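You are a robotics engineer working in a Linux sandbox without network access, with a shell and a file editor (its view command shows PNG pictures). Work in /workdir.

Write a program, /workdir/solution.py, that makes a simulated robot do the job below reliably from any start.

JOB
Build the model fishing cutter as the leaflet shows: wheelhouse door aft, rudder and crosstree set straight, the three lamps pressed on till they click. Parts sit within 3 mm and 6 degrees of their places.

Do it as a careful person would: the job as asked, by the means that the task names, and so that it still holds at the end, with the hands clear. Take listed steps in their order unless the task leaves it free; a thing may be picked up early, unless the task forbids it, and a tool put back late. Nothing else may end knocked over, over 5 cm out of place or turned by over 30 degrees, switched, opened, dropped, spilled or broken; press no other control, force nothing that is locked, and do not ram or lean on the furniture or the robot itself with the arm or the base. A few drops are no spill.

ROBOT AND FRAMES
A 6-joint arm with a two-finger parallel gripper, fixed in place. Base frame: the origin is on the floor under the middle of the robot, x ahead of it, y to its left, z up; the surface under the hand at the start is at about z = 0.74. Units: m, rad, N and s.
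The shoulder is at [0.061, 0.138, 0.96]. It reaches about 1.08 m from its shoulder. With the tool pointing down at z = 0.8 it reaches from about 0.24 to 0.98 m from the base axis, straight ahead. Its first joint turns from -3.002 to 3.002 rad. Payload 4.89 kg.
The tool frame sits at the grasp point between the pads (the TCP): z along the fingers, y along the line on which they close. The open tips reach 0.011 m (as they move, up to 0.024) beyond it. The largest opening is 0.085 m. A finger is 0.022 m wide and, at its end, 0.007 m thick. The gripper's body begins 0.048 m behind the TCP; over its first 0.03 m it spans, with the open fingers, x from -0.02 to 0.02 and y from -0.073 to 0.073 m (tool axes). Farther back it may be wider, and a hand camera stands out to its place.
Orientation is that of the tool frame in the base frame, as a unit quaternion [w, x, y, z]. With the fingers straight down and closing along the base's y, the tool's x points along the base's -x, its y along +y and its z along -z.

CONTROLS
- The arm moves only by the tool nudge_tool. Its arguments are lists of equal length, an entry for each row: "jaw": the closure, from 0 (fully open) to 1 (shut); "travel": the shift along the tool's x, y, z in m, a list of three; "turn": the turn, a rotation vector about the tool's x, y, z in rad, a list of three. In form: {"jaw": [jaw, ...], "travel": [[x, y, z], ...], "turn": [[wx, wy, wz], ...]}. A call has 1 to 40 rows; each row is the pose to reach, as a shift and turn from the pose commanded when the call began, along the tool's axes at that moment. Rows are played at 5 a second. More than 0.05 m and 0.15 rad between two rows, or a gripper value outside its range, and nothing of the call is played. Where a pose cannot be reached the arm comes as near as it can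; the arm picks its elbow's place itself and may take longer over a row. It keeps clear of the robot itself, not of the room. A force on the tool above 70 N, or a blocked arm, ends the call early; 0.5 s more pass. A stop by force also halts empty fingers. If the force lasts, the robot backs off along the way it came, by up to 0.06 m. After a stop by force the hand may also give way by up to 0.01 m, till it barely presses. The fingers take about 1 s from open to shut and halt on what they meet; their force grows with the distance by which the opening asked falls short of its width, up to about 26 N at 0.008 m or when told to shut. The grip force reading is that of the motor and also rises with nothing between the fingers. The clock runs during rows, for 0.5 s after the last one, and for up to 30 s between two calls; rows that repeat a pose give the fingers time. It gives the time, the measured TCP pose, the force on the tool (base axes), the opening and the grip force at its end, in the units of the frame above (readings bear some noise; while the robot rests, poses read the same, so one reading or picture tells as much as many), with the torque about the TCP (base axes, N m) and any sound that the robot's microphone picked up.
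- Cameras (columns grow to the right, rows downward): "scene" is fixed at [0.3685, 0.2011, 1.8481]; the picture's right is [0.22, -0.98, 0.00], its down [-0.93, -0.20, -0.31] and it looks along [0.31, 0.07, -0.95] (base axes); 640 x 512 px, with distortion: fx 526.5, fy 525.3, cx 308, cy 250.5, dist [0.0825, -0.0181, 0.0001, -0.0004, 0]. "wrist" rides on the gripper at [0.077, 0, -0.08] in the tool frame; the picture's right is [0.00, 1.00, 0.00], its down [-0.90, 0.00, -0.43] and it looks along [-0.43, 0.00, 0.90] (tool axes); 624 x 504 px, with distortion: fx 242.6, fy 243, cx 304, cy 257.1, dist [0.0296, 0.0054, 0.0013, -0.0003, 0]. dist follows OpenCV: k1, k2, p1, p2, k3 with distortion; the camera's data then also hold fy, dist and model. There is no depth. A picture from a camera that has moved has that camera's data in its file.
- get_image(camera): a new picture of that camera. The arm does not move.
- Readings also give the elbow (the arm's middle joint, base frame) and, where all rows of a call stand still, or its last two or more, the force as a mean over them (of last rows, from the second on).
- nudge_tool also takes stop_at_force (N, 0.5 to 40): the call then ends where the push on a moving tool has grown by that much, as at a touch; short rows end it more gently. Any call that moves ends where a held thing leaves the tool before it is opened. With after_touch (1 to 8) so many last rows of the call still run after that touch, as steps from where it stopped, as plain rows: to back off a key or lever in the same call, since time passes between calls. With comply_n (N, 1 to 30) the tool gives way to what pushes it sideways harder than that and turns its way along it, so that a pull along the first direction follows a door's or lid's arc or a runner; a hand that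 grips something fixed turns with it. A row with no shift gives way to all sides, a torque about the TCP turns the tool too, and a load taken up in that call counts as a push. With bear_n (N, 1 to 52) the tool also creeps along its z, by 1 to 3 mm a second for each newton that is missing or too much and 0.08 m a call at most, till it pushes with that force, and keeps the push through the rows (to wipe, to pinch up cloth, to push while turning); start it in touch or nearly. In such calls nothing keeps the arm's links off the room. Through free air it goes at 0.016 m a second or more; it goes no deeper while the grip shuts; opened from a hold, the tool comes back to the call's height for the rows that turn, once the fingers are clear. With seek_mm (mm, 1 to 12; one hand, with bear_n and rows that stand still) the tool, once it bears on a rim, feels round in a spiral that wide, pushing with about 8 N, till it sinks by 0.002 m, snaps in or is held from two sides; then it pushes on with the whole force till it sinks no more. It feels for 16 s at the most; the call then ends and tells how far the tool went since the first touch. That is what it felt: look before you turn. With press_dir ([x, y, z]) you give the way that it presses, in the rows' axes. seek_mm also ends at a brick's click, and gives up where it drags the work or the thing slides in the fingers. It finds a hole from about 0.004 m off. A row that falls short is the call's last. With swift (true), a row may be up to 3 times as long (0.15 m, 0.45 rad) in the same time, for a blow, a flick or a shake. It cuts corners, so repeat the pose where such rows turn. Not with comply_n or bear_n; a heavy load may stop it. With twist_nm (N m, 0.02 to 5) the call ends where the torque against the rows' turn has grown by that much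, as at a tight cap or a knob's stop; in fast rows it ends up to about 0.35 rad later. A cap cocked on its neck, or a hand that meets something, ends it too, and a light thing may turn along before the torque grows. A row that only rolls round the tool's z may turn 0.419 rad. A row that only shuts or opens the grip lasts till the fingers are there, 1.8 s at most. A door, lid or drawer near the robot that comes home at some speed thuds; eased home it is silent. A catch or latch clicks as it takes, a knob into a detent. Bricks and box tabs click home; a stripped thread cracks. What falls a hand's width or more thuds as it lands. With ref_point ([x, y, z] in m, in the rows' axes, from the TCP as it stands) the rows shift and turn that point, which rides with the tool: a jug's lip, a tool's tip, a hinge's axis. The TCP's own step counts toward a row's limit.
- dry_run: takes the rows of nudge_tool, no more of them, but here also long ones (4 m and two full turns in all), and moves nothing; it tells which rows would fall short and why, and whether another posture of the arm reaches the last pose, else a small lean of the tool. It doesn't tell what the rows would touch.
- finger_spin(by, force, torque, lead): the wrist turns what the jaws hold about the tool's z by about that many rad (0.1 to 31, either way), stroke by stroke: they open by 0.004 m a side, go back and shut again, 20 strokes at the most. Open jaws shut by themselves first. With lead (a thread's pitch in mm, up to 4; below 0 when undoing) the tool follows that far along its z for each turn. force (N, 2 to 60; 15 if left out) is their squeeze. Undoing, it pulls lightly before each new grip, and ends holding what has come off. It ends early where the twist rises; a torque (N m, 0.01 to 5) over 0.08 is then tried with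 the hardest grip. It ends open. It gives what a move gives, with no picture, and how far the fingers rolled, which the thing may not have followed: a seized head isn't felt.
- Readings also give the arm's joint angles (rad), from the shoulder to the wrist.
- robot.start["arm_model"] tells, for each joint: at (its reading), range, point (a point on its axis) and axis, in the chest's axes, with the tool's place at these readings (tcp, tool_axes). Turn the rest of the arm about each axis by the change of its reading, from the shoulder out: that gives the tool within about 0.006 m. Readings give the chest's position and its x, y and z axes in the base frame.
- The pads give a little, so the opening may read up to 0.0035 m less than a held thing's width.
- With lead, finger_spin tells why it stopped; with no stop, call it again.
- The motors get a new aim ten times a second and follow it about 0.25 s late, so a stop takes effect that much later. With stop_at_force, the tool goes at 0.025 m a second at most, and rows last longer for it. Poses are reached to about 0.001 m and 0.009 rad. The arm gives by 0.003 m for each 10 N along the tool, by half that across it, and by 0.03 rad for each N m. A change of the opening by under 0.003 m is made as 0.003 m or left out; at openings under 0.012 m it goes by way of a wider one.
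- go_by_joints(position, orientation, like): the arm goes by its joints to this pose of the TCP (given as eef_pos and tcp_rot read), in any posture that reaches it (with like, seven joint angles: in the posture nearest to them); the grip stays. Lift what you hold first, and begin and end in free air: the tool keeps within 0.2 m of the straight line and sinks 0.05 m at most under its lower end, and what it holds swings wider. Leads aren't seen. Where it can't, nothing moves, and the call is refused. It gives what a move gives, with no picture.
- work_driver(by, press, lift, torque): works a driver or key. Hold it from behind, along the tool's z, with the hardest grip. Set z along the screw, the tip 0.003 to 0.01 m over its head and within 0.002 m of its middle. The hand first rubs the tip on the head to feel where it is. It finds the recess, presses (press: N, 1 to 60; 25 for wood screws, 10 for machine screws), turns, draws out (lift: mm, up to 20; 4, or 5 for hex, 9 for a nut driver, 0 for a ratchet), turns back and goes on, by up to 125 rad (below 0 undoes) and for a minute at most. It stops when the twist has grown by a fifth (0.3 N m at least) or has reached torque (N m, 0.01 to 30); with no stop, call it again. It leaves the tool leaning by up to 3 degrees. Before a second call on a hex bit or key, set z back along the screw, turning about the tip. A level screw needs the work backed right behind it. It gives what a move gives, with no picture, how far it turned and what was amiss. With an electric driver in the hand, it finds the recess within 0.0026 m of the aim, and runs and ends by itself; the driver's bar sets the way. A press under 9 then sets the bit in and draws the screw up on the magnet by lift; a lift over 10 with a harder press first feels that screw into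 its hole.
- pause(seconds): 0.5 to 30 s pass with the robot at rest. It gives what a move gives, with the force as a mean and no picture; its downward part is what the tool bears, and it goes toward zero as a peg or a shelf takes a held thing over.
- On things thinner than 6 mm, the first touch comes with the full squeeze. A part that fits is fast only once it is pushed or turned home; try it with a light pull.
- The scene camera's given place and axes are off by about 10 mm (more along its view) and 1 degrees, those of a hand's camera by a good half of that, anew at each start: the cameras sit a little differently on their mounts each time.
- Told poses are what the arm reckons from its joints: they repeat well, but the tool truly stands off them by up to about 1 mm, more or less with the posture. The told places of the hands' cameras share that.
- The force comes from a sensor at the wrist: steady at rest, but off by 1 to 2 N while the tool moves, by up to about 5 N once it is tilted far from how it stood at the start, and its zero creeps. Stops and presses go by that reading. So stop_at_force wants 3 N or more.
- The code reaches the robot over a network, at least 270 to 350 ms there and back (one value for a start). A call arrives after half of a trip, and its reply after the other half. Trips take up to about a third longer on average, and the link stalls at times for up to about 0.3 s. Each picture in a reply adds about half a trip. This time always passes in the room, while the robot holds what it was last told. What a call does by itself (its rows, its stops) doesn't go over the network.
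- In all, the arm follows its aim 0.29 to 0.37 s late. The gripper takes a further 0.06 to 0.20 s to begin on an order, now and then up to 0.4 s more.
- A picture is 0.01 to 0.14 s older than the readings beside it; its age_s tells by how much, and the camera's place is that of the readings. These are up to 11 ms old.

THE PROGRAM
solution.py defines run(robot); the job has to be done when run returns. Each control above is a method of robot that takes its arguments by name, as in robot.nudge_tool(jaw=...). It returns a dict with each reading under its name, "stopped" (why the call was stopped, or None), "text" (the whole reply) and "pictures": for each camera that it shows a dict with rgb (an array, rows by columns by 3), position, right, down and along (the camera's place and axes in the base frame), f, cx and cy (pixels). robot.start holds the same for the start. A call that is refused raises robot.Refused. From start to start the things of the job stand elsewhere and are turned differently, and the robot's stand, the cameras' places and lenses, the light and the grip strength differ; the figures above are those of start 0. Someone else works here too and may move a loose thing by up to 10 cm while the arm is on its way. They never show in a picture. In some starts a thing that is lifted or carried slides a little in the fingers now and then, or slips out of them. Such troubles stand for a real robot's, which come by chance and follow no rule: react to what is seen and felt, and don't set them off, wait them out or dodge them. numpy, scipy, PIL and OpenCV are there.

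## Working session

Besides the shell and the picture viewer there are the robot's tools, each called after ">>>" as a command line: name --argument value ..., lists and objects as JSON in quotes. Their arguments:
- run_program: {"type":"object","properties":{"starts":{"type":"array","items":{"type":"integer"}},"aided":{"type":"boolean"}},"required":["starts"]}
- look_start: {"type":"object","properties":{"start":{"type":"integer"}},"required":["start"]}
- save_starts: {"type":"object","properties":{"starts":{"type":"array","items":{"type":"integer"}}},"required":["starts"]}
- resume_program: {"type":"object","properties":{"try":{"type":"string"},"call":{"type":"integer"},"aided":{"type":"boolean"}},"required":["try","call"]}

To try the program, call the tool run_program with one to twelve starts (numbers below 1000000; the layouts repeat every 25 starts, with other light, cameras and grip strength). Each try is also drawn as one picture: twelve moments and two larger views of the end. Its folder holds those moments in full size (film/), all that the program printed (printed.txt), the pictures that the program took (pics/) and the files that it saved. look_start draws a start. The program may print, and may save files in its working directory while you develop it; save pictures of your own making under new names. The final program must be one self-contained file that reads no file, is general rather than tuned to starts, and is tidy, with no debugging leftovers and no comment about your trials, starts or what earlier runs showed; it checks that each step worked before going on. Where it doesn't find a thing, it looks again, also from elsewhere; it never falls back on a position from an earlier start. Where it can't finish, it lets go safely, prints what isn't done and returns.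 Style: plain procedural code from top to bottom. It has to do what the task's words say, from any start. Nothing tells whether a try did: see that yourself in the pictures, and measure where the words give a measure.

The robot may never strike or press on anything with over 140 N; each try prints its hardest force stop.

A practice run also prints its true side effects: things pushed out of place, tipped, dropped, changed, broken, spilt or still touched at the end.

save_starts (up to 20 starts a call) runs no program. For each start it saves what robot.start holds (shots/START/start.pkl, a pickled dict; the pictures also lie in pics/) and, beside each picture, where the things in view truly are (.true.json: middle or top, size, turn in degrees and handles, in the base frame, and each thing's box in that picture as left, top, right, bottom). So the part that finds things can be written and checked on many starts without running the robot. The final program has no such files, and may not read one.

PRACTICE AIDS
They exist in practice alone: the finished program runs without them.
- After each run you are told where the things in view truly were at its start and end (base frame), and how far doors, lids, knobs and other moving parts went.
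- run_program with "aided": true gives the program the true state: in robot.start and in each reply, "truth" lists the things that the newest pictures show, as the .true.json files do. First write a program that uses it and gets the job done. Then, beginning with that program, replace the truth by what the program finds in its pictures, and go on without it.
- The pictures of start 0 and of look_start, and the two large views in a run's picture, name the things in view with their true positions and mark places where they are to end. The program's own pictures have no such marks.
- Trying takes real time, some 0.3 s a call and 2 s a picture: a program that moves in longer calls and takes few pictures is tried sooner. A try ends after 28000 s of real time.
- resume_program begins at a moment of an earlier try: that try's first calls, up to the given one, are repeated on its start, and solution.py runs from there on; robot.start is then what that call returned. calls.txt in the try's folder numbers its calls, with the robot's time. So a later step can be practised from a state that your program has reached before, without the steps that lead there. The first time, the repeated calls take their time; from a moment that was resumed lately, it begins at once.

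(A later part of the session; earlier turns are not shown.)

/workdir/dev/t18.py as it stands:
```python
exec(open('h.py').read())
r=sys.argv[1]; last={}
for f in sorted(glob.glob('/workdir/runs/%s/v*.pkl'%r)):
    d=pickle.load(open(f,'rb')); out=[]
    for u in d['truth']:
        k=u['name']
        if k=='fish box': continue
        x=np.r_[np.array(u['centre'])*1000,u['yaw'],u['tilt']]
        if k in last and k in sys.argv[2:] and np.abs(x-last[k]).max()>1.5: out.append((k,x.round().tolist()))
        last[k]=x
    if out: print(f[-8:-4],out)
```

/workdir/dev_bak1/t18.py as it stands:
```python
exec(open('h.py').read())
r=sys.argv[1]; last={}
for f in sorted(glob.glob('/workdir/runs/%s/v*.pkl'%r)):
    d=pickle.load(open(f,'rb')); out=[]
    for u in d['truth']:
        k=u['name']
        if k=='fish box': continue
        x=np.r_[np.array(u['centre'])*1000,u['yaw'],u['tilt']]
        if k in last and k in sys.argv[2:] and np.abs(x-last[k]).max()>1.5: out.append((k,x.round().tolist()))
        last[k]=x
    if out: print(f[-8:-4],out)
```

>>> run_program --starts '[52,54,56,57]' --aided true

```text
start 52: the program ran to its end; ended at 2330 s after 593 calls; force stops 0; side effects: cutter flag on the floor; picture: runs/021_start52/film.png
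truly, at the start (base frame, m): cutter hull middle [0.477, -0.639, 0.821], turned -31.0 degrees; engine casing middle [0.088, -0.861, 0.76], turned 150.0 degrees; wheelhouse middle [0.229, -0.621, 0.76], turned 91.0 degrees; wheelhouse roof middle [0.28, -0.772, 0.744], turned 141.0 degrees; funnel middle [0.318, -0.688, 0.764], turned 54.0 degrees; fish hatch middle [0.132, -0.974, 0.755], turned -137.0 degrees; lifebuoy middle [0.495, -0.299, 0.745], turned 164.0 degrees; fish box middle [0.249, -0.903, 0.751], turned -126.0 degrees; fish box middle [0.267, -0.482, 0.751], turned -152.0 degrees; capstan middle [0.463, -0.856, 0.752], turned 0.0 degrees; main mast middle [0.719, -0.589, 0.822], turned -159.0 degrees; crosstree middle [0.192, -0.832, 0.744], turned -64.0 degrees; mizzen mast middle [0.73, -0.524, 0.82], turned -159.0 degrees; danish flag middle [0.695, -0.477, 0.782], turned -159.0 degrees; rudder middle [0.676, -0.423, 0.792], turned -159.0 degrees; red side lamp middle [0.552, -0.327, 0.747], turned -19.0 degrees
truly, at the end (base frame, m): cutter hull middle [0.477, -0.639, 0.821], turned -31.0 degrees; engine casing middle [0.408, -0.597, 0.842], turned -31.0 degrees; wheelhouse middle [0.391, -0.587, 0.862], turned -31.0 degrees; wheelhouse roof middle [0.391, -0.587, 0.886], turned 148.0 degrees; funnel middle [0.435, -0.613, 0.866], turned 68.0 degrees; fish hatch middle [0.483, -0.643, 0.842], turned 149.0 degrees; lifebuoy middle [0.484, -0.643, 0.848], turned -135.0 degrees; fish box middle [0.525, -0.668, 0.835], turned -31.0 degrees; fish box middle [0.524, -0.669, 0.853], turned 149.0 degrees; capstan middle [0.596, -0.712, 0.834], turned 4.0 degrees; main mast middle [0.559, -0.689, 0.892], turned -166.0 degrees; crosstree middle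 [0.192, -0.832, 0.744], turned -64.0 degrees; mizzen mast middle [0.317, -0.542, 0.89], turned -31.0 degrees; rudder middle [0.294, -0.53, 0.798], turned -29.0 degrees; red side lamp middle [0.399, -0.574, 0.904], turned 110.0 degrees; green side lamp middle [0.382, -0.601, 0.904], turned -105.0 degrees
Not done (not found: flag): flag, crosstree, yellow lamp.
89 !! mishap: the fingers missed the roof; 157 !! TEST DROP red lamp [-86.  53. 198.]; 159 !! mishap: the red lamp slipped out; 176 !! mishap: the red lamp slipped out; 189 !! mishap: the red lamp is not where it was; 211 !! mishap: the red lamp was set aside; 308 !! TEST DROP lifebuoy [-17.  71. 190.]; 310 !! mishap: the lifebuoy slipped out; 362 !! TEST DROP mizzen mast [-108.   47.  264.]; 364 !! mishap: the mizzen mast slipped out; 381 !! mishap: the fingers missed the mizzen mast; 398 !! mishap: the fingers missed the mizzen mast; 415 !! mishap: the fingers missed the mizzen mast; 432 !! mishap: the fingers missed the mizzen mast; 449 !! mishap: the fingers missed the mizzen mast; 466 !! mishap: the fingers missed the mizzen mast; 535 !! TEST DROP flag [-120.   40.  249.]; 537 !! mishap: the flag slipped out
calls 593 sim 2330 real 2841

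start 54: the program ran to its end; ended at 2078 s after 534 calls; force stops 0; side effects: cutter mizzen on the floor; picture: runs/021_start54/film.png
truly, at the start (base frame, m): cutter hull middle [0.523, -0.58, 0.821], turned 29.0 degrees; engine casing middle [0.349, -0.833, 0.76], turned -29.0 degrees; wheelhouse middle [0.239, -0.772, 0.76], turned -165.0 degrees; wheelhouse roof middle [0.097, -0.851, 0.744], turned 171.0 degrees; funnel middle [0.55, -0.201, 0.764], turned 69.0 degrees; fish hatch middle [0.178, -0.572, 0.755], turned -52.0 degrees; lifebuoy middle [0.518, -0.374, 0.745], turned 133.0 degrees; fish box middle [0.412, -0.439, 0.751], turned 46.0 degrees; fish box middle [0.358, -0.526, 0.751], turned 140.0 degrees; capstan middle [0.389, -0.364, 0.752], turned 16.0 degrees; main mast middle [0.817, -0.35, 0.822], turned -135.0 degrees; crosstree middle [0.094, -0.695, 0.744], turned -131.0 degrees; mizzen mast middle [0.8, -0.285, 0.82], turned -135.0 degrees; danish flag middle [0.75, -0.257, 0.782], turned -135.0 degrees; rudder middle [0.711, -0.215, 0.792], turned -135.0 degrees; red side lamp middle [0.788, -0.178, 0.747], turned -63.0 degrees
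truly, at the end (base frame, m): cutter hull middle [0.523, -0.58, 0.821], turned 29.0 degrees; engine casing middle [0.453, -0.62, 0.842], turned 29.0 degrees; funnel middle [0.481, -0.605, 0.866], turned 157.0 degrees; fish hatch middle [0.529, -0.577, 0.842], turned -151.0 degrees; lifebuoy middle [0.529, -0.577, 0.848], turned 149.0 degrees; fish box middle [0.572, -0.553, 0.835], turned 29.0 degrees; fish box middle [0.572, -0.553, 0.853], turned -152.0 degrees; capstan middle [0.645, -0.512, 0.834], turned 8.0 degrees; main mast middle [0.817, -0.35, 0.822], turned -135.0 degrees; crosstree middle [0.094, -0.695, 0.744], turned -131.0 degrees; mizzen mast middle [0.366, -0.555, 0.004], turned -31.0 degrees; danish flag middle [0.751, -0.257, 0.782], turned -135.0 degrees; masthead lamp middle [0.586, -0.252, 0.747], turned 142.0 degrees
Not done (not found: mizzen mast): mizzen mast, main mast, flag, crosstree, yellow lamp.
29 !! TEST DROP casing [-119.  -34.  207.]; 31 !! mishap: the casing slipped out; 77 !! TEST DROP wheelhouse [-118.   -5.  214.]; 79 !! mishap: the wheelhouse slipped out; 109 !! TEST DROP funnel [ 16.  48. 164.]; 111 !! mishap: the funnel slipped out; 261 !! TEST DROP box [ 37.  35. 166.]; 263 !! mishap: the box slipped out; 296 !! mishap: the box is not where it was; 386 !! TEST DROP mizzen mast [-167.   -6.  264.]; 388 !! mishap: the mizzen mast slipped out; 404 !! mishap: the fingers missed the mizzen mast; 433 !! mishap: the fingers missed the mizzen mast; 475 !! mishap: the mizzen mast slipped out
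calls 534 sim 2077 real 2506

start 56: the program ran to its end; ended at 2312 s after 637 calls; force stops 0; side effects: none; picture: runs/021_start56/film.png
truly, at the start (base frame, m): cutter hull middle [0.396, -0.692, 0.821], turned -139.0 degrees; engine casing middle [0.242, -0.977, 0.76], turned 132.0 degrees; wheelhouse middle [0.054, -0.708, 0.76], turned -54.0 degrees; wheelhouse roof middle [0.106, -0.916, 0.744], turned 146.0 degrees; funnel middle [0.215, -0.69, 0.764], turned -147.0 degrees; fish hatch middle [0.127, -0.785, 0.755], turned 29.0 degrees; lifebuoy middle [0.306, -0.553, 0.745], turned 131.0 degrees; fish box middle [0.458, -0.799, 0.751], turned 64.0 degrees; fish box middle [0.037, -1.001, 0.751], turned 33.0 degrees; capstan middle [0.37, -0.908, 0.752], turned 31.0 degrees; main mast middle [0.668, -0.541, 0.822], turned -128.0 degrees; crosstree middle [-0.033, -0.825, 0.744], turned -123.0 degrees; mizzen mast middle [0.644, -0.479, 0.82], turned -128.0 degrees; danish flag middle [0.59, -0.457, 0.782], turned -128.0 degrees; rudder middle [0.546, -0.42, 0.792], turned -128.0 degrees; red side lamp middle [0.514, -0.778, 0.747], turned -7.0 degrees
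truly, at the end (base frame, m): cutter hull middle [0.396, -0.692, 0.821], turned -139.0 degrees; engine casing middle [0.456, -0.639, 0.842], turned -139.0 degrees; wheelhouse middle [0.472, -0.626, 0.862], turned -139.0 degrees; wheelhouse roof middle [0.471, -0.625, 0.886], turned -139.0 degrees; funnel middle [0.432, -0.66, 0.866], turned -176.0 degrees; fish hatch middle [0.391, -0.696, 0.842], turned 41.0 degrees; lifebuoy middle [0.392, -0.696, 0.848], turned 11.0 degrees; fish box middle [0.353, -0.728, 0.835], turned -139.0 degrees; fish box middle [0.353, -0.728, 0.853], turned 41.0 degrees; capstan middle [0.289, -0.784, 0.834], turned 45.0 degrees; main mast middle [0.323, -0.755, 0.892], turned -154.0 degrees; crosstree middle [0.323, -0.755, 0.931], turned 40.0 degrees; mizzen mast middle [0.537, -0.569, 0.89], turned -139.0 degrees; green side lamp middle [0.461, -0.613, 0.904], turned 69.0 degrees; masthead lamp middle [0.323, -0.755, 0.963], turned -125.0 degrees; leaflet middle [0.464, -1.032, 0.873], turned -132.0 degrees
The cutter is built.
[ -78.28 -609.13  972.79]; 146 !! mishap: the way to the red lamp is blocked; 150 !! barred [ -30.34 -635.1  1197.3 ]; 216 !! TEST DROP hatch [ 82. -20. 169.]; 218 !! mishap: the hatch slipped out; 273 !! TEST DROP capstan [144.  27. 144.]; 275 !! mishap: the capstan slipped out; 316 !! TEST DROP box [ 90.   8. 152.]; 318 !! mishap: the box slipped out; 339 !! mishap: the box was set aside; 346 !! barred [  78.28 -492.2  1188.78]; 365 !! barred [-165.04 -672.9   950.42]; 365 !! mishap: the way to the box is blocked; 367 !! barred [  93.04 -681.96 1232.61]; 369 !! barred [ -87.94 -676.01 1197.25]; 371 !! barred [  64.54 -439.95 1235.19]; 422 !! TEST DROP lifebuoy [ -5. -65. 146.]; 424 !! mishap: the lifebuoy slipped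 out; 545 !! TEST DROP crosstree [164. -24. 229.]; 547 !! mishap: the crosstree slipped out; 566 !! mishap: the crosstree was set aside; 573 !! barred [  39.08 -438.45 1304.73]
calls 637 sim 2311 real 2956

start 57: the program ran to its end; ended at 1192 s after 308 calls; force stops 0; side effects: none; picture: runs/021_start57/film.png
truly, at the start (base frame, m): cutter hull middle [0.446, -0.641, 0.821], turned -138.0 degrees; engine casing middle [0.314, -0.904, 0.76], turned 64.0 degrees; wheelhouse middle [0.228, -0.835, 0.76], turned -48.0 degrees; wheelhouse roof middle [0.145, -0.757, 0.744], turned -28.0 degrees; funnel middle [0.259, -0.553, 0.764], turned 94.0 degrees; fish hatch middle [-0.017, -0.896, 0.755], turned -149.0 degrees; lifebuoy middle [0.506, -0.767, 0.745], turned 125.0 degrees; fish box middle [0.054, -0.804, 0.751], turned -44.0 degrees; fish box middle [0.133, -0.864, 0.751], turned 16.0 degrees; capstan middle [0.393, -0.389, 0.752], turned -111.0 degrees; main mast middle [0.76, -0.509, 0.822], turned -136.0 degrees; crosstree middle [0.198, -0.944, 0.744], turned 101.0 degrees; mizzen mast middle [0.744, -0.445, 0.82], turned -136.0 degrees; danish flag middle [0.694, -0.416, 0.782], turned -136.0 degrees; rudder middle [0.656, -0.374, 0.792], turned -136.0 degrees; red side lamp middle [0.287, -0.464, 0.747], turned 27.0 degrees
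truly, at the end (base frame, m): cutter hull middle [0.446, -0.642, 0.821], turned -138.0 degrees; engine casing middle [0.506, -0.588, 0.842], turned -138.0 degrees; wheelhouse middle [0.52, -0.574, 0.862], turned -138.0 degrees; wheelhouse roof middle [0.52, -0.573, 0.886], turned -138.0 degrees; funnel middle [0.481, -0.609, 0.866], turned 75.0 degrees; fish hatch middle [-0.017, -0.896, 0.755], turned -149.0 degrees; lifebuoy middle [0.506, -0.767, 0.745], turned 125.0 degrees; fish box middle [0.054, -0.804, 0.751], turned -44.0 degrees; fish box middle [0.133, -0.864, 0.751], turned 16.0 degrees; capstan middle [0.393, -0.389, 0.752], turned -111.0 degrees; main mast middle [0.76, -0.509, 0.822], turned -136.0 degrees; crosstree middle [0.198, -0.944, 0.744], turned 101.0 degrees; mizzen mast middle [0.744, -0.445, 0.82], turned -136.0 degrees; danish flag middle [0.694, -0.416, 0.782], turned -136.0 degrees; rudder middle [0.603, -0.499, 0.798], turned -138.0 degrees; green side lamp middle [0.51, -0.562, 0.904], turned -94.0 degrees
Not done (not found: red lamp): red lamp, hatch, box, capstan, upper box, lifebuoy, mizzen mast, main mast, flag, crosstree, yellow lamp.
59 !! TEST DROP wheelhouse [-83.   4. 213.]; 61 !! mishap: the wheelhouse slipped out; 133 !! mishap: the wheelhouse was set aside; 178 !! TEST DROP roof [ -7.  -6. 185.]; 180 !! mishap: the roof slipped out; 251 !! TEST DROP red lamp [-25. -69. 204.]; 253 !! mishap: the red lamp slipped out
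calls 308 sim 1192 real 1591
```

```bash
cd /workdir/dev; python lv.py 021_start54 386 480 | cut -c1-200 | grep -v stock | head -70
```

```text
386 !! TEST DROP mizzen mast [-167. -6. 264.]
388 !! mishap: the mizzen mast slipped out
389 == mizzen mast attempt 1
397  locate mizzen mast 0.85 [176.95 -670.67 745.83 -16.58 -115.99 114.91]
397  plan False ((108.27), 5.8, 'lean', ([3., 3.]), ([176.95, -670.67, 745.83, -16.58, -115.99, 114.91])) cpu 1920
397  hold 5.8 [0.29 -19.73 130. -69.28 69.28 69.28]
400  confirm mizzen mast 0.83 [0.52 -0.48 0.33 0.01 -0.11 0.]
404 !! mishap: the fingers missed the mizzen mast
405 == mizzen mast attempt 2
413  locate mizzen mast 0.92 [176.78 -670.87 745.83 -16.44 -116.07 115.]
413  plan False ((107.0), 5.8, 'lean', ([8., 8.]), ([176.78, -670.87, 745.83, -16.44, -116.07, 115.])) cpu 1988
413  hold 5.8 [0.37 -20.95 128.13 -63.73 63.73 72.67]
416  confirm mizzen mast 0.88 [0.19 -0.5 -0.06 -0.02 0.31 0.]
424  play 16 {'saf': 4} [0.4 -0.2 10.4] [-0.2 -0.1 0.3] 6.0 stopped in row 9: F
424  lowered [0.5 -0.26 0.28]
427  confirm mizzen mast 0.81 [-0.32 -0.46 -2.35 -0.01 0.17 0.]
427 == mizzen mast attempt 3
427  plan False ((105.17), 5.8, 'lean', ([15., 15.]), ([386.34, -380.74, 746.27, -86.69, 30.61, -35.31])) cpu 2051
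427  hold 5.8 [0.43 -21.74 133.71 -80.18 80.18 61.52]
429  confirm mizzen mast 0.77 [0.49 -0.21 0.91 0.01 -0.21 0.]
433 !! mishap: the fingers missed the mizzen mast
434 == mizzen mast attempt 4
444  locate mizzen mast 0.86 [382.46 -378.33 745.83 -86.38 31.87 -36.55]
444  plan False ((105.86), 5.8, 'lean', ([8., 8.]), ([382.46, -378.33, 745.83, -86.38, 31.87, -36.55])) cpu 2126
444  hold 5.8 [0.37 -20.95 131.87 -74.77 -74.77 -65.57]
447  confirm mizzen mast 0.79 [-0.51 -0.06 0.93 -0.03 0.5 -0.]
454  play 17 {'saf': 4} [0.4 1.5 7.8] [-0.4 0.2 0.7] 6.0 stopped in row 12: F
454  lowered [0.62 1.68 -2.29]
457  confirm mizzen mast 0.73 [0.46 -0.13 -2.51 -0.02 0.35 0.]
457 == mizzen mast attempt 5
457  plan False ((106.58), 5.8, 'lean', ([15., 15.]), ([450.33, -350.56, 745.98, -82.97, -39.5 , 34.9])) cpu 2185
457  hold 5.8 [0.43 -21.74 126.29 -58.11 -58.11 -75.73]
459  confirm mizzen mast 0.68 [0.51 -0.07 -0.13 0.03 -0.57 0.]
466  play 17 {'saf': 4} [0.5 -0.4 4.4] [-0.3 -0.4 1.7] 6.0 stopped in row 16: F
466  lowered [0.48 -0.45 -6.05]
469  confirm mizzen mast 0.68 [-1.22 -0.21 -1.16 -0.02 0.37 0.]
469 == mizzen mast attempt 6
469  plan False ((105.35), 5.8, 'lean', ([8., 8.]), ([418.21, -350.91, 745.97, -82.97, -39.48, 34.89])) cpu 2219
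469  hold 5.8 [0.37 -20.95 128.13 -63.73 -63.73 -72.67]
471  confirm mizzen mast 0.67 [-0.44 -0.22 0.36 -0.02 0.35 0.]
475  play 34 [-398.9 -181. 89.4] [-0.4 0.5 -0.2] 0.0 stopped in row 4: the held thing left the tool ['heard: thud, thud'] thud, thud
475 !! mishap: the mizzen mast slipped out
476 == mizzen mast attempt 7
```

```bash
cd /workdir/dev; python t18.py 021_start54 "mizzen mast" | tail -12; python t18.py 021_start52 "mizzen mast" "danish flag" | tail -22;  python t18.py 021_start57 "red side lamp" | tail -5
```

```text
0391 [('mizzen mast', [183.0, -748.0, 744.0, 161.0, 90.0])]
0427 [('mizzen mast', [409.0, -309.0, 744.0, -42.0, 90.0])]
0437 [('mizzen mast', [407.0, -308.0, 744.0, -44.0, 90.0])]
0457 [('mizzen mast', [378.0, -330.0, 744.0, 48.0, 90.0])]
0469 [('mizzen mast', [345.0, -330.0, 744.0, 47.0, 90.0])]
0479 [('mizzen mast', [366.0, -555.0, 4.0, -31.0, 90.0])]
0368 [('mizzen mast', [484.0, -330.0, 744.0, 177.0, 90.0])]
0489 [('mizzen mast', [733.0, -165.0, 744.0, -177.0, 90.0])]
0498 [('mizzen mast', [319.0, -543.0, 922.0, -31.0, 0.0])]
0507 [('mizzen mast', [321.0, -539.0, 927.0, -42.0, 2.0])]
0513 [('mizzen mast', [317.0, -542.0, 890.0, -32.0, 2.0])]
0541 [('danish flag', [199.0, -243.0, 4.0, -65.0, 90.0])]
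0245 [('red side lamp', [252.0, -517.0, 752.0, 91.0, 0.0])]
0257 [('red side lamp', [168.0, 83.0, 53.0, 6.0, 90.0])]
```

```bash
cd /workdir/dev; python lv.py 021_start54 399 404 f | cut -c1-200; python lv.py 021_start54 429 433 f | cut -c1-200; python lv.py 021_start52 364 530 | cut -c1-200 | grep -v stock | head -90
```

```text
399  play 22 [0.2 0. 0.2] [0.8 -0.3 1.] 21.2
400  confirm mizzen mast 0.83 [0.52 -0.48 0.33 0.01 -0.11 0.]
401  play 13 {'saf': 6} [-0.2 0.3 -0.1] [-0.3 -0.4 1.1] 21.2
402  play 4 [0.1 0. 0.] [0. -0.5 0.9] 12.0
403  play 4 [0. 0. 0.] [-0.1 -0.2 0.7] 20.4
404  play 8 [0.2 0.2 0.1] [0.3 -0.3 0.8] 20.4
404 !! mishap: the fingers missed the mizzen mast
429  confirm mizzen mast 0.77 [0.49 -0.21 0.91 0.01 -0.21 0.]
430  play 13 {'saf': 6} [-0.3 0.3 0.4] [1.2 -1.1 0.9] 20.8
431  play 4 [0.2 0. 2.8] [1.7 1.1 8.5] 0.0
432  play 4 [-0.1 -0.1 0.4] [0.6 -0.9 0.1] 20.8
433  play 7 [0. 0.1 -3.3] [1.2 -1. 0.5] 20.8
433 !! mishap: the fingers missed the mizzen mast
364 !! mishap: the mizzen mast slipped out
365 == mizzen mast attempt 1
374  locate mizzen mast 0.89 [455.14 -259.7 746.08 0.8 -124.58 124.44]
374  plan False ((16.0), 5.8, 'lean', ([3., 3.]), ([455.14, -259.7 , 746.08, 0.8 , -124.58, 124.44])) cpu 1736
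374  hold 5.8 [0.29 -19.73 130. -69.28 69.28 69.28]
377  confirm mizzen mast 0.66 [0.01 -0.43 0.34 0. -0.02 0.]
381 !! mishap: the fingers missed the mizzen mast
382 == mizzen mast attempt 2
391  locate mizzen mast 0.88 [455.69 -259.58 746.08 0.3 -124.37 124.2]
391  plan False ((16.48), 5.8, 'lean', ([3., 3.]), ([455.69, -259.58, 746.08, 0.3 , -124.37, 124.2])) cpu 1808
391  hold 5.8 [0.29 -19.73 130. -69.28 69.28 69.28]
394  confirm mizzen mast 0.66 [0.06 -0.47 0.18 -0.01 0.17 0.]
398 !! mishap: the fingers missed the mizzen mast
399 == mizzen mast attempt 3
408  locate mizzen mast 0.88 [455.66 -259.58 746.08 0.12 -124.29 124.11]
408  plan False ((17.17), 5.8, 'lean', ([3., 3.]), ([455.66, -259.58, 746.08, 0.12, -124.29, 124.11])) cpu 1880
408  hold 5.8 [0.29 -19.73 130. -69.28 69.28 69.28]
411  confirm mizzen mast 0.67 [0.4 -0.45 0.13 -0.01 0.11 0.]
415 !! mishap: the fingers missed the mizzen mast
416 == mizzen mast attempt 4
425  locate mizzen mast 0.89 [455.91 -259.48 746.08 -0.15 -124.18 123.98]
425  plan False ((16.99), 5.8, 'lean', ([15., 15.]), ([455.91, -259.48, 746.08, -0.15, -124.18, 123.98])) cpu 1950
425  hold 5.8 [0.43 -21.74 133.71 -80.18 80.18 61.52]
428  confirm mizzen mast 0.65 [0.22 -0.37 0.53 -0.01 0.16 0.]
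432 !! mishap: the fingers missed the mizzen mast
433 == mizzen mast attempt 5
442  locate mizzen mast 0.86 [453.74 -258.22 746.08 0.66 -124.52 124.37]
442  plan False ((16.4), 5.8, 'lean', ([8., 8.]), ([453.74, -258.22, 746.08, 0.66, -124.52, 124.37])) cpu 2010
442  hold 5.8 [0.37 -20.95 131.87 -74.77 74.77 65.57]
445  confirm mizzen mast 0.65 [0.1 -0.44 0.29 -0.01 0.12 0.]
449 !! mishap: the fingers missed the mizzen mast
450 == mizzen mast attempt 6
459  locate mizzen mast 0.89 [453.7 -258.25 746.08 0.69 -124.54 124.39]
459  plan False ((16.76), 5.8, 'lean', ([8., 8.]), ([453.7 , -258.25, 746.08, 0.69, -124.54, 124.39])) cpu 2077
459  hold 5.8 [0.37 -20.95 131.87 -74.77 74.77 65.57]
462  confirm mizzen mast 0.66 [0.12 -0.4 0.3 -0.01 0.13 0.]
466 !! mishap: the fingers missed the mizzen mast
467 == mizzen mast attempt 7
476  locate mizzen mast 0.86 [453.75 -258.23 746.08 0.61 -124.5 124.35]
476  plan False ((16.21), 5.8, 'lean', ([3., 3.]), ([453.75, -258.23, 746.08, 0.61, -124.5 , 124.35])) cpu 2149
476  hold 5.8 [0.29 -19.73 130. -69.28 69.28 69.28]
479  confirm mizzen mast 0.65 [0.35 -0.46 0.07 -0.01 0.1 0.]
486  play 16 {'saf': 4} [0.1 -0.3 10.4] [-0.1 0.7 -0.3] 6.1 stopped in row 8: F
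486  lowered [0.13 -0.29 -0.36]
489  confirm mizzen mast 0.7 [0.43 -0.63 -2.69 0.02 -0.29 0.]
489 == mizzen mast attempt 8
489  plan True ((12.96), 5.8, 'lean', ([60., 30.]), ([697.37, -98.36, 746.74, -7.27, 126.93, -127.14])) cpu 2198
489  hold 5.8 [0.54 -17.07 142.42 -110.4 110.4 29.58]
491  confirm mizzen mast 0.83 [0.15 -0.43 1.43 0. -0.03 0.]
498  hover mizzen mast 0.71 [-0.6 -0.4 0.5] [0.28 -1.21 -0.11]
500  play 31 {'saf': 4} [-0.6 -0.4 32.7] [1.4 3.4 0.] 6.1 stopped in row 10: F
500  lowered [-0.6 -0.37 22.14]
501  play 2 {'bear_n': 8, 'seek_mm': 2} [-1. 0.8 -2.9] [1. 3.1 5.8] 6.1
501  sought [-1.06 -0.11 19.21]
502  play 23 {'saf': 4} [-0.4 0.4 29.3] [1.4 3.2 -0.7] 6.1 stopped in row 5: F
502  lowered [-1.47 0.48 19.03]
503  play 2 {'bear_n': 8, 'seek_mm': 4} [1.1 -1. -1.8] [1.2 4.3 7.6] 6.1
503  sought [0.18 -0.39 17.27]
504  play 21 {'saf': 4} [-0.1 -0.2 27.6] [0.7 3.1 0.6] 6.1 stopped in row 5: F
504  lowered [-0.47 -0.72 17.33]
507  hover mizzen mast 0.29 [-0.9 -0.2 -0.1] [0.04 -0.65 -0.11]
509  play 32 {'saf': 4} [0.2 -0.3 27.7] [1.2 3.1 -0.5] 6.1 stopped in row 15: F
509  lowered [0.25 -0.31 16.73]
510  play 2 {'bear_n': 8, 'seek_mm': 2} [-0.2 0. -21.1] [0.6 3.4 0.7] 6.1 stopped in row 2: it sank and bears again, or is held from two sides
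510  sought [0.58 1.05 -4.19]
513  confirm mizzen mast 0.84 [0.08 1.73 0.42 0.67 -1.44 -0.65]
513 == mizzen mast attempt 9
513  off seat [1.73 0.42 0.03 0.01] False
513 == main mast attempt 0
513  plan True ((0.26), 11.5, 'lean', ([8., 8.]), ([718.4 , -589.22, 752.22, -0. , -0. , -158.9])) cpu 2393
513  hold 11.5 [0.49 -1.82 108.28 -139. 106.65 9.11]
516  base rack 0.64 [0.01 0.38 0.03 0. 0. -0.04]
516  confirm main mast 0.69 [0.25 -1.02 0.15 -0.07 -0.18 -0.]
522  hover main mast 0.27 [-0.3 -0.1 -0.] [0.24 -0.74 -0.03]
524  play 31 {'saf': 4} [0. -0.4 10.4] [-0.2 0.6 0.5] 11.5 stopped in row 25: F
524  lowered [0.11 -0.67 -0.13]
527  confirm main mast 0.59 [-0.12 0.12 0.26 0.69 0.01 0.]
527 == main mast attempt 1
527  off seat [0.17 0.26 0.01 0.] False
527 == flag attempt 0
527  plan True ((0.82), 14, 'lean', ([3., 2.]), ([678. , -484.31, 766.25, -3.5 , -0.65, -158.91])) cpu 2445
527  hold 14 [-0. -0. 34.38 0. 180. 0.]
```

```bash
cd /workdir/runs; python - <<'E'
import cv2,glob,numpy as np
fs=[glob.glob('021_start54/o0%d*'%n)[0] for n in (400,429,471)]+[glob.glob('021_start52/o0%d*'%n)[0] for n in (428,491,498)]
ims=[cv2.resize(cv2.imread(f)[150:950,300:1100],(500,500),interpolation=cv2.INTER_AREA) for f in fs]
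cv2.imwrite('/workdir/v/a.png',np.vstack([np.hstack(ims[:3]),np.hstack(ims[3:])]))
E
cd ../dev; python lv.py 021_start52 378 466 f | grep "play 4" | cut -c1-100
```

```text
379  play 4 [0. 0. 0.1] [-0.1 -0.2 0.] 12.0
380  play 4 [0. 0. 0.] [0. -0.1 -0.3] 20.3
382  play 4 [0. 0. 0.5] [-0.3 -0.2 -0.6] 20.3
390  play 4 [0.1 -0.8 0.3] [-0.9 -1.4 -0.3] 85.1
396  play 4 [1.2 0.3 0.1] [0. -0.2 -0.1] 12.0
397  play 4 [-1. 0.1 -0.2] [0.1 0. -0.2] 20.8
399  play 4 [-0.3 0.2 -0.2] [0.1 -0.1 -0.8] 20.8
407  play 4 [-0.5 -0.4 0.3] [-1.1 -1.7 -0.3] 85.1
413  play 4 [0. 0. 0.1] [-0.1 0.3 -0.6] 12.0
414  play 4 [0. 0. 0.] [-0.1 0.2 -0.3] 20.3
416  play 4 [-0.2 0. 0.1] [0.3 0.3 -0.9] 20.3
424  play 4 [-0.6 -0.2 0.1] [-1.1 -1.4 0.1] 85.1
430  play 4 [0.8 -1.5 3.6] [0.6 -0.1 6.9] 0.0
431  play 4 [0.1 -0.1 0.4] [0.4 0.9 -0.9] 20.8
441  play 4 [0. -0.5 0.1] [-1.3 -1.2 -0.1] 85.1
447  play 4 [0. 0. 0.1] [0.4 0.2 -0.6] 11.5
448  play 4 [0. 0. 0.] [0.4 0. -0.6] 20.3
450  play 4 [0.5 0.2 0.7] [0.3 0.5 -0.4] 20.3
464  play 4 [0. 0. 0.] [0. 0.7 -0.1] 11.5
465  play 4 [0. 0. 0.1] [0.2 0.5 0.] 20.3
```

View /workdir/v/a.png

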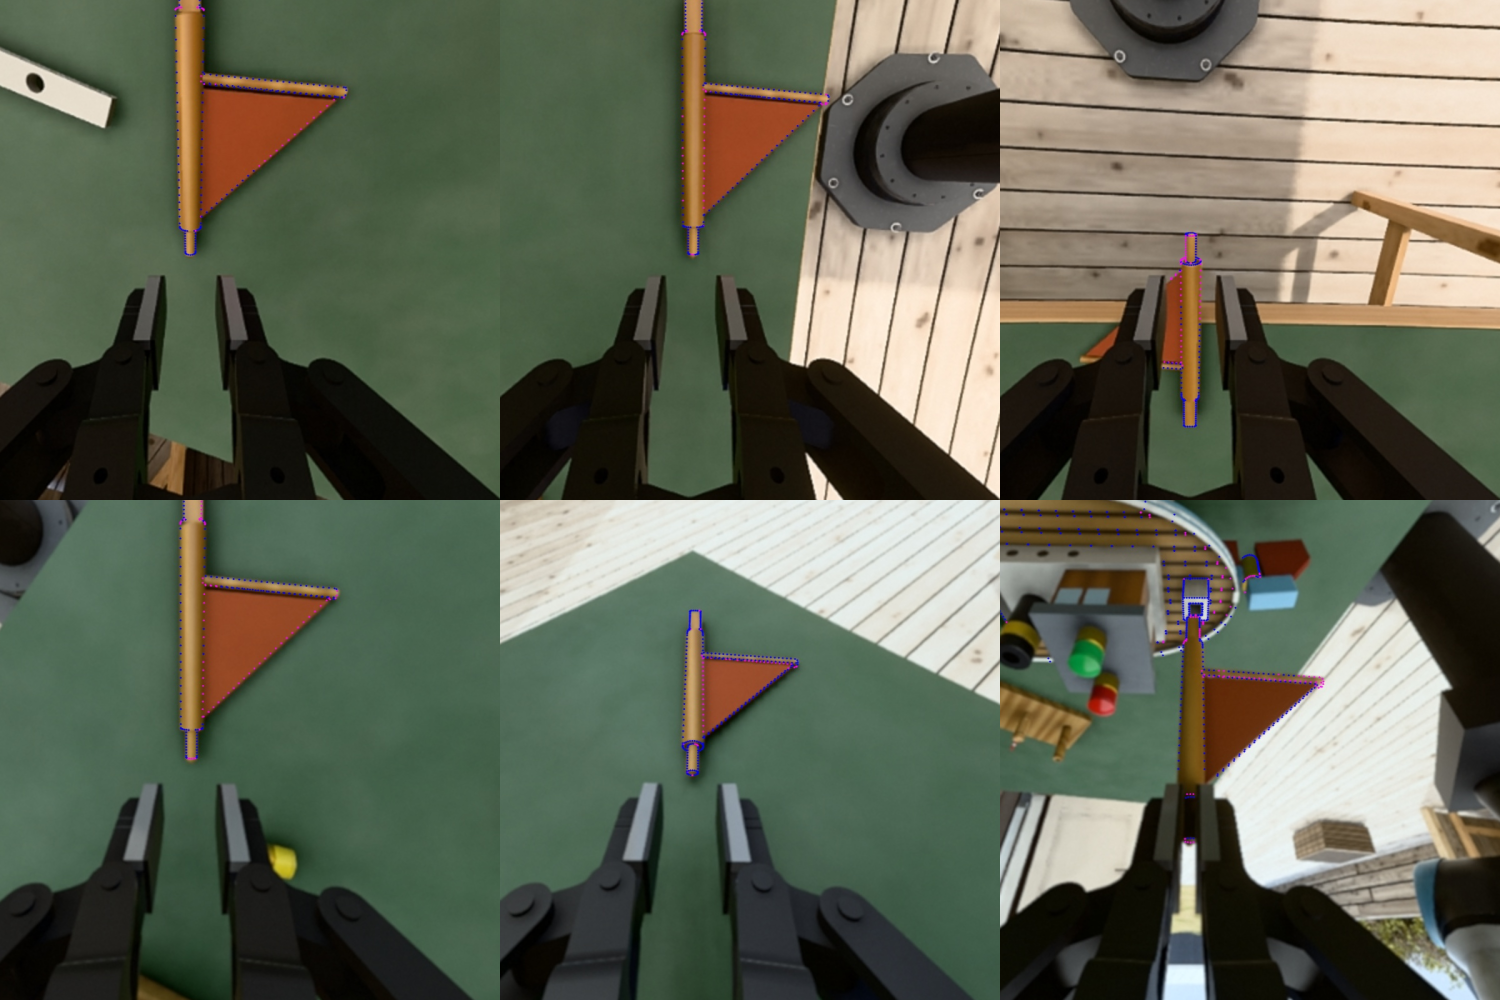

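```bash
cd /workdir/dev; grep -B2 "barred" ../runs/021_start56/log.txt | cut -c1-150 | grep -v "^--"; python lv.py 021_start52 80 92 f | cut -c1-170;  python lv.py 021_start52 157 222 | cut -c1-170 | grep -v stock
```

```text
 145  488    play 39  [ 0.2 -0.3  0.3] [ 0.3  2.3 -0.2] 29.9   
 146  490    play 21  [ 8.8  0.8 29.5] [ 0.6  2.8 -0.2] 29.9   
 146  490 !! barred [ -78.28 -609.13  972.79]
 149  497   go [  68. -622.  977.] height 977 spare 10.0 [20, 20]
 150  502    play 20  [ 7.2 -0.3  1.3] [ 0.9  1.5 -0.9] 85.0   
 150  502 !! barred [ -30.34 -635.1  1197.3 ]
 345 1236   go [  83. -591.  968.] height 968 spare 10.0 [20, 20]
 346 1237    play 21  [-62.4 -96.2   9.3] [-0.3  1.3 -0.7] 85.3   
 346 1237 !! barred [  78.28 -492.2  1188.78]
 364 1353    play 34  [0.1 0.5 0.8] [-0.2  0.7 -1. ] 43.2   
 365 1357    play 23  [16.  -1.2 56.3] [ 0.7  2.1 -0.9] 43.2   
 365 1357 !! barred [-165.04 -672.9   950.42]
 366 1358   go [  93. -682.  991.] height 860 spare 10.0 [20, 20]
 367 1360    play 24  [ -50.1    8.6 -131.1] [ 0.8  2.  -0.9] 85.3   
 367 1360 !! barred [  93.04 -681.96 1232.61]
 368 1360   go [  11. -672.  977.] height 860 spare 10.0 [20, 20]
 369 1362    play 7  [  31.4   -1.6 -116.7] [ 0.6  2.4 -0.6] 85.3   
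 369 1362 !! barred [ -87.94 -676.01 1197.25]
 370 1362   go [  69. -539. 1015.] height 860 spare 10.0 [20, 20]
 371 1364    play 34  [ -25.9 -134.3 -154.6] [ 0.4  2.  -0.8] 85.3   
 371 1364 !! barred [  64.54 -439.95 1235.19]
 572 2073   go [  40. -538. 1084.] height 1006 spare 10.0 [20, 20]
 573 2074    play 20  [ -53.7 -185.6  -77.7] [-0.3  1.8 -2.2] 85.3   
 573 2074 !! barred [  39.08 -438.45 1304.73]
80  play 32 {'saf': 4} [0.3 -0.1 10.4] [0. 0.2 0.9] 20.0 stopped in row 26: F
80  lowered [0.34 -0.12 -0.17]
81  play 4 [-0.1 1. -0.1] [0. 0.1 0.5] 28.8
82  play 7 [0.7 0. -0.6] [-0.1 0.5 -0.5] 28.8
83  base hull 0.83 [-0.21 -0.2 0.07 0. 0. -0.02]
83  confirm funnel 0.7 [-0.23 -0.7 -0.92 -0.23 0.22 0.42]
83 == funnel attempt 1
83  off seat [0.74 -0.92 0.01 0.] False
83 == roof attempt 0
83  off seat [214.45 -142.14 0. 0.15] False
83  plan True ((0.43), 58, 'lean', ([0., 0.]), ([280.94, -772.29, 740.29, 0. , 0. , -39.52])) cpu 474
83  hold 58 [-0. 0. 20.93 0. 180. 0.]
83  go [281. -772. 811.] height 901 spare 2.0 [20, 19]
84  play 13 [-1.2 0. 0.4] [0.4 0.3 0.] 73.3
85  confirm roof 0.98 [-0.15 -0.12 0.18 0. 0. 0.05]
86  play 14 {'saf': 6} [0.4 -0.4 -0.5] [-0.1 0.3 0.2] 73.3
87  play 4 [0. 0.4 2.7] [0.7 1.8 5.2] 0.0
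88  play 4 [-0.2 0.1 -0.5] [0.1 0.5 -0.2] 73.3
89  play 8 [-0.1 -0.5 -1.8] [0. 0.3 -0.1] 73.3
89 !! mishap: the fingers missed the roof
90  play 5 [0.3 0.1 0.] [0. 0.4 0.1] 73.3
90 == roof attempt 1
90  go [289. -781. 991.] height 840 spare 10.0 [20, 20]
91  play 35 [-0. 0.1 0.1] [-0.3 0.5 -0.3] 85.1
92  play 19 [-0. -0.5 -0.1] [0.2 0.4 -0.2] 85.1
157 !! TEST DROP red lamp [-86. 53. 198.]
159 !! mishap: the red lamp slipped out
160 == red lamp attempt 2
169  locate red lamp 0.67 [450.69 -557.13 830.12 43.88 117.41 -121.6]
169  plan False ((110.43), 14.6, 'lean', ([15., 55.]), ([450.69, -557.13, 830.12, 43.88, 117.41, -121.6])) cpu 862
169  hold 14.6 [-10.74 -19.8 6.23 -39.04 67.63 50.88]
173  confirm red lamp 0.53 [-0.96 0.6 -0.29 1.23 0.36 0.02]
176  play 6 [-0.8 0.2 -17.1] [0.2 -1.2 -0.2] 0.0 stopped in row 4: the held thing left the tool
176 !! mishap: the red lamp slipped out
177 == red lamp attempt 3
185  locate red lamp 0.57 [450. -557.51 830.74 47.75 -92.44 71.75]
185  plan False ((116.42), 14.6, 'lean', ([19., 48.]), ([450. , -557.51, 830.74, 47.75, -92.44, 71.75])) cpu 984
185  hold 14.6 [20.77 -5.6 4.16 -92.83 12.22 138.93]
189  confirm red lamp 0.42 [-0.51 -0.9 -0.59 -2.71 2.32 0.19]
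189 !! mishap: the red lamp is not where it was
190 == red lamp attempt 4
198  locate red lamp 0.57 [449.81 -557.71 829.74 49.64 -86.25 71.37]
198  plan True None cpu 1074
198  hold 13.5 [20.41 -5.47 -5.27 -5.79 -44.01 -14.24]
200  confirm red lamp 0.63 [0.32 -1.01 -0.15 -2.4 -0.4 0.02]
208  play 16 {'saf': 4} [0.3 0.4 11.] [1. -0.4 -0.3] 14.1 stopped in row 9: F
208  lowered [0.18 0.34 0.97]
211  confirm red lamp 0.72 [-0.97 -3.5 1.65 0.18 -0.05 0.]
211 !! mishap: the red lamp was set aside
212 == red lamp attempt 5
222  locate red lamp 0.8 [664.64 -222.19 747.34 90.06 -89.85 -127.21]
222  plan False ((5.07), 14.6, 'lean', ([38., 52.]), ([664.64, -222.19, 747.34, 90.06, -89.85, -127.21])) cpu 1188
222  hold 14.6 [-14.09 14.09 26.25 134.95 -55.9 66.55]
```

```bash
cd /workdir/dev; python lv.py 021_start57 59 160 | cut -c1-170 | grep -v stock;  python lv.py 021_start54 261 312 | cut -c1-170 | grep -v stock
```

```text
59 !! TEST DROP wheelhouse [-83. 4. 213.]
61 !! mishap: the wheelhouse slipped out
62 == wheelhouse attempt 1
70  locate wheelhouse 0.71 [340.75 -899.68 764.36 125.89 -3. 125.89]
70  plan False ((11.06), 40.2, 'lean', ([15., 15.]), ([340.75, -899.68, 764.36, 125.89, -3. , 125.89])) cpu 428
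70  hold 40.2 [12.11 -3.24 20. 61.52 -80.18 -80.18]
73  confirm wheelhouse 0.68 [0.24 -0.32 0.78 -0.16 0. -0.]
80  play 17 {'saf': 4} [0.1 0.5 10.8] [0.1 0.4 0.8] 40.0 stopped in row 9: F
80  lowered [0.12 0.51 0.21]
83  confirm wheelhouse 0.57 [0.44 -0.28 0.28 0.37 0. 0.]
83 == wheelhouse attempt 2
83  plan False ((4.61), 49.5, 'lean', ([45., 45.]), ([550.6 , -215.7 , 764.8 , -100.6 , -42.05, -100.6])) cpu 504
83  hold 49.5 [7.86 -0. 40.86 166.3 0. -68.88]
85  confirm wheelhouse 0.6 [-0.49 -1.81 -0.76 0.76 -0. 0.]
92  play 17 {'saf': 4} [0.8 0.1 10.3] [0.4 -2.4 0.9] 48.0 stopped in row 10: F
92  lowered [0.76 0.09 -0.44]
95  confirm wheelhouse 0.61 [-0.36 -0.08 -0.74 -0. -0. -0.42]
95 == wheelhouse attempt 3
95  plan True ((0.75), 49.5, 'lean', ([0., 0.]), ([760.95, -156.01, 739.42, 0. , 0. , 179.58])) cpu 556
95  hold 49.5 [-0. 0. 44.11 180. 0. 0.]
97  confirm wheelhouse 0.6 [1.25 0.32 -0.22 -0. 0. 0.15]
103  hover wheelhouse 0.61 [-0.7 0. 0.6] [0.42 -0.03 0.44]
105  play 40 {'saf': 4} [0.4 0.2 67.5] [0.2 -0.6 0.8] 48.0 stopped in row 12: F
105  lowered [0.39 0.16 58.43]
106  play 2 {'bear_n': 8, 'seek_mm': 2} [2.2 0.6 0.1] [-2.3 0.2 7.7] 48.0
106  sought [2.7 0.5 58.53]
107  play 2 {'bear_n': 8, 'seek_mm': 4} [0.5 -0.3 0.] [0.3 2.6 8.2] 48.0
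107  sought [3.4 0.68 58.54]
110  hover wheelhouse 0.58 [-0.7 0. 0.5] [0.49 -0.05 0.44]
112  play 40 {'saf': 4} [0.1 0.4 67.4] [0.5 -0.2 0.9] 48.0 stopped in row 11: F
112  lowered [0.07 0.38 58.45]
113  play 2 {'bear_n': 8, 'seek_mm': 2} [-0.5 1.6 -0.3] [-1.4 -1.1 7.9] 48.0
113  sought [-0.39 1.39 58.14]
114  play 35 {'saf': 4} [0.7 0.4 69.] [0.1 -0.8 0.9] 48.0 stopped in row 5: F
114  lowered [0.35 1.92 58.14]
115  play 2 {'bear_n': 8, 'seek_mm': 4} [0.5 0. 0.] [-0.9 0.3 7.7] 48.0
115  sought [0.87 2.13 58.15]
116  play 35 {'saf': 4} [-0.1 0. 69.2] [0.5 -1.1 1.7] 48.0 stopped in row 4: F
116  lowered [0.7 2.3 58.35]
119  hover wheelhouse 0.6 [-0.7 0. 0.5] [0.52 -0.02 0.39]
121  play 40 {'saf': 4} [-0.2 0.5 67.3] [0.5 -0.3 1.2] 48.0 stopped in row 11: F
121  lowered [-0.13 0.55 58.4]
122  play 2 {'bear_n': 8, 'seek_mm': 2} [2. 0.4 0.] [-0.6 1.9 7.6] 48.0
122  sought [1.86 0.73 58.4]
123  play 35 {'saf': 4} [-0.1 -0.3 69.] [0. -0.7 1.] 48.0 stopped in row 5: F
123  lowered [1.79 0.36 58.4]
124  play 2 {'bear_n': 8, 'seek_mm': 4} [0.6 0. -0.1] [0.3 2. 8.3] 48.0
124  sought [2.38 0.36 58.3]
125  play 35 {'saf': 4} [0.2 0. 69.1] [0.5 -0.9 1.1] 48.0 stopped in row 5: F
125  lowered [2.55 0.45 58.4]
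130  play 17 {'saf': 4} [0.4 -0.4 9.4] [0.3 -0.3 1.] 48.0 stopped in row 12: F
130  lowered [0.4 -0.39 -1.31]
133  confirm wheelhouse 0.56 [0.68 0.22 -0.21 0. 0. -0.1]
133 !! mishap: the wheelhouse was set aside
134 == wheelhouse attempt 4
142  locate wheelhouse 0.84 [790.44 -216.35 740.16 0. 0. 45.15]
142  plan True ((1.09), 49.5, 'lean', ([0., 0.]), ([790.44, -216.35, 740.16, 0. , 0. , 45.15])) cpu 893
142  hold 49.5 [-0. 0. 44.11 180. 0. 0.]
146  confirm wheelhouse 0.91 [0.16 -0.25 0.18 0. 0. -0.15]
153  hover wheelhouse 0.92 [-0.4 0.1 0.3] [0.03 -0.6 0.08]
155  play 40 {'saf': 4} [0.1 -0.4 9.6] [0.2 -0.5 1.3] 50.0 stopped in row 34: F
155  lowered [0.09 -0.38 -0.23]
158  confirm wheelhouse 0.76 [0.27 0.75 -0.28 0.16 0.18 -0.14]
158 == wheelhouse attempt 5
158  off seat [0.8 -0.28 0. 0.] False
158 == funnel attempt 0
158  plan True ((0.08), 20, 'lean', ([0., 0.]), ([258.77, -552.96, 740.16, -0. , -0. , -133.52])) cpu 979
158  hold 20 [0. -0. 50.23 68.88 -166.3 -0.]
261 !! TEST DROP box [37. 35. 166.]
263 !! mishap: the box slipped out
264 == box attempt 1
272  locate box 0.79 [585.87 -303.23 763.04 2.65 179.98 -0.]
272  plan False ((17.43), 48, 'lean', ([45., 45.]), ([585.87, -303.23, 763.04, 2.65, 179.98, -0.])) cpu 1441
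272  hold 48 [12.64 -0. -1.09 -0. -45. -0.]
274  confirm box 0.76 [-0.88 0.22 0.43 0. 0. 0.29]
281  play 16 {'saf': 4} [0.4 0.1 9.8] [-0.9 -0.7 0.7] 48.0 stopped in row 10: F
281  lowered [0.41 0.12 -0.43]
284  confirm box 0.71 [-0.23 0.38 0.37 0.13 0. 0.]
284 == box attempt 2
284  plan False ((3.61), 48, 'lean', ([22., 17.]), ([778.55, -18.85, 753.81, -69.18, -69.34, -69.18])) cpu 1512
284  hold 48 [11.15 -0. 21.35 -0. -112.5 -0.]
286  confirm box 0.87 [-0.25 -0.27 -0.09 -0.46 -0. -0.]
293  play 17 {'saf': 4} [0.3 0.9 10.5] [0.2 -0.9 1.4] 48.0 stopped in row 11: F
293  lowered [0.32 0.94 -0.15]
296  confirm box 0.21 [-1.4 0.95 1.58 -0.2 0. -0.16]
296 !! mishap: the box is not where it was
297 == box attempt 3
306  locate box 0.94 [783.86 -18.19 740.04 0. 0. -0.31]
306  plan True ((1.07), 48, 'lean', ([8., 8.]), ([783.86, -18.19, 740.04, 0. , 0. , -0.31])) cpu 1595
306  hold 48 [-1.48 0. 29.62 0. 172.5 0.]
309  confirm box 0.94 [-0.26 0.18 0.02 0. 0. 0.2]
```

```bash
cd /workdir/runs/021_start56; ls film; python - <<'E'
import cv2,glob,numpy as np
fs=sorted(glob.glob('film/*'))
ims=[cv2.imread(f) for f in fs]; print([i.shape for i in ims])
cv2.imwrite('/workdir/v/a.png',np.hstack([cv2.resize(ims[k],(720,540)) for k in (2,7)]))
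E
sed -n '344,372p' calls.txt | tr '\n' ';'
```

```text
00_0s.png
01_55s.png
02_145s.png
03_218s.png
04_326s.png
05_457s.png
06_783s.png
07_1077s.png
08_1468s.png
09_1724s.png
10_2030s.png
11_2312s.png
[(400, 640, 3), (400, 640, 3), (400, 640, 3), (400, 640, 3), (400, 640, 3), (400, 640, 3), (400, 640, 3), (400, 640, 3), (400, 640, 3), (400, 640, 3), (400, 640, 3), (400, 640, 3)]
344 1235.5 s nudge_tool;345 1235.9 s get_image;346 1237.3 s nudge_tool;347 1237.7 s get_image;348 1246.5 s nudge_tool;349 1254.1 s nudge_tool;350 1254.4 s get_image;351 1293.0 s nudge_tool;352 1297.3 s nudge_tool;353 1297.7 s get_image;354 1302.0 s nudge_tool;355 1304.2 s nudge_tool;356 1306.3 s nudge_tool;357 1315.4 s nudge_tool;358 1318.0 s nudge_tool;359 1319.5 s nudge_tool;360 1323.0 s nudge_tool;361 1325.0 s nudge_tool;362 1327.3 s nudge_tool;363 1327.7 s get_image;364 1353.1 s nudge_tool;365 1357.1 s nudge_tool;366 1358.2 s nudge_tool;367 1360.1 s nudge_tool;368 1360.4 s get_image;369 1361.8 s nudge_tool;370 1362.2 s get_image;371 1363.7 s nudge_tool;372 1364.0 s get_image;
```

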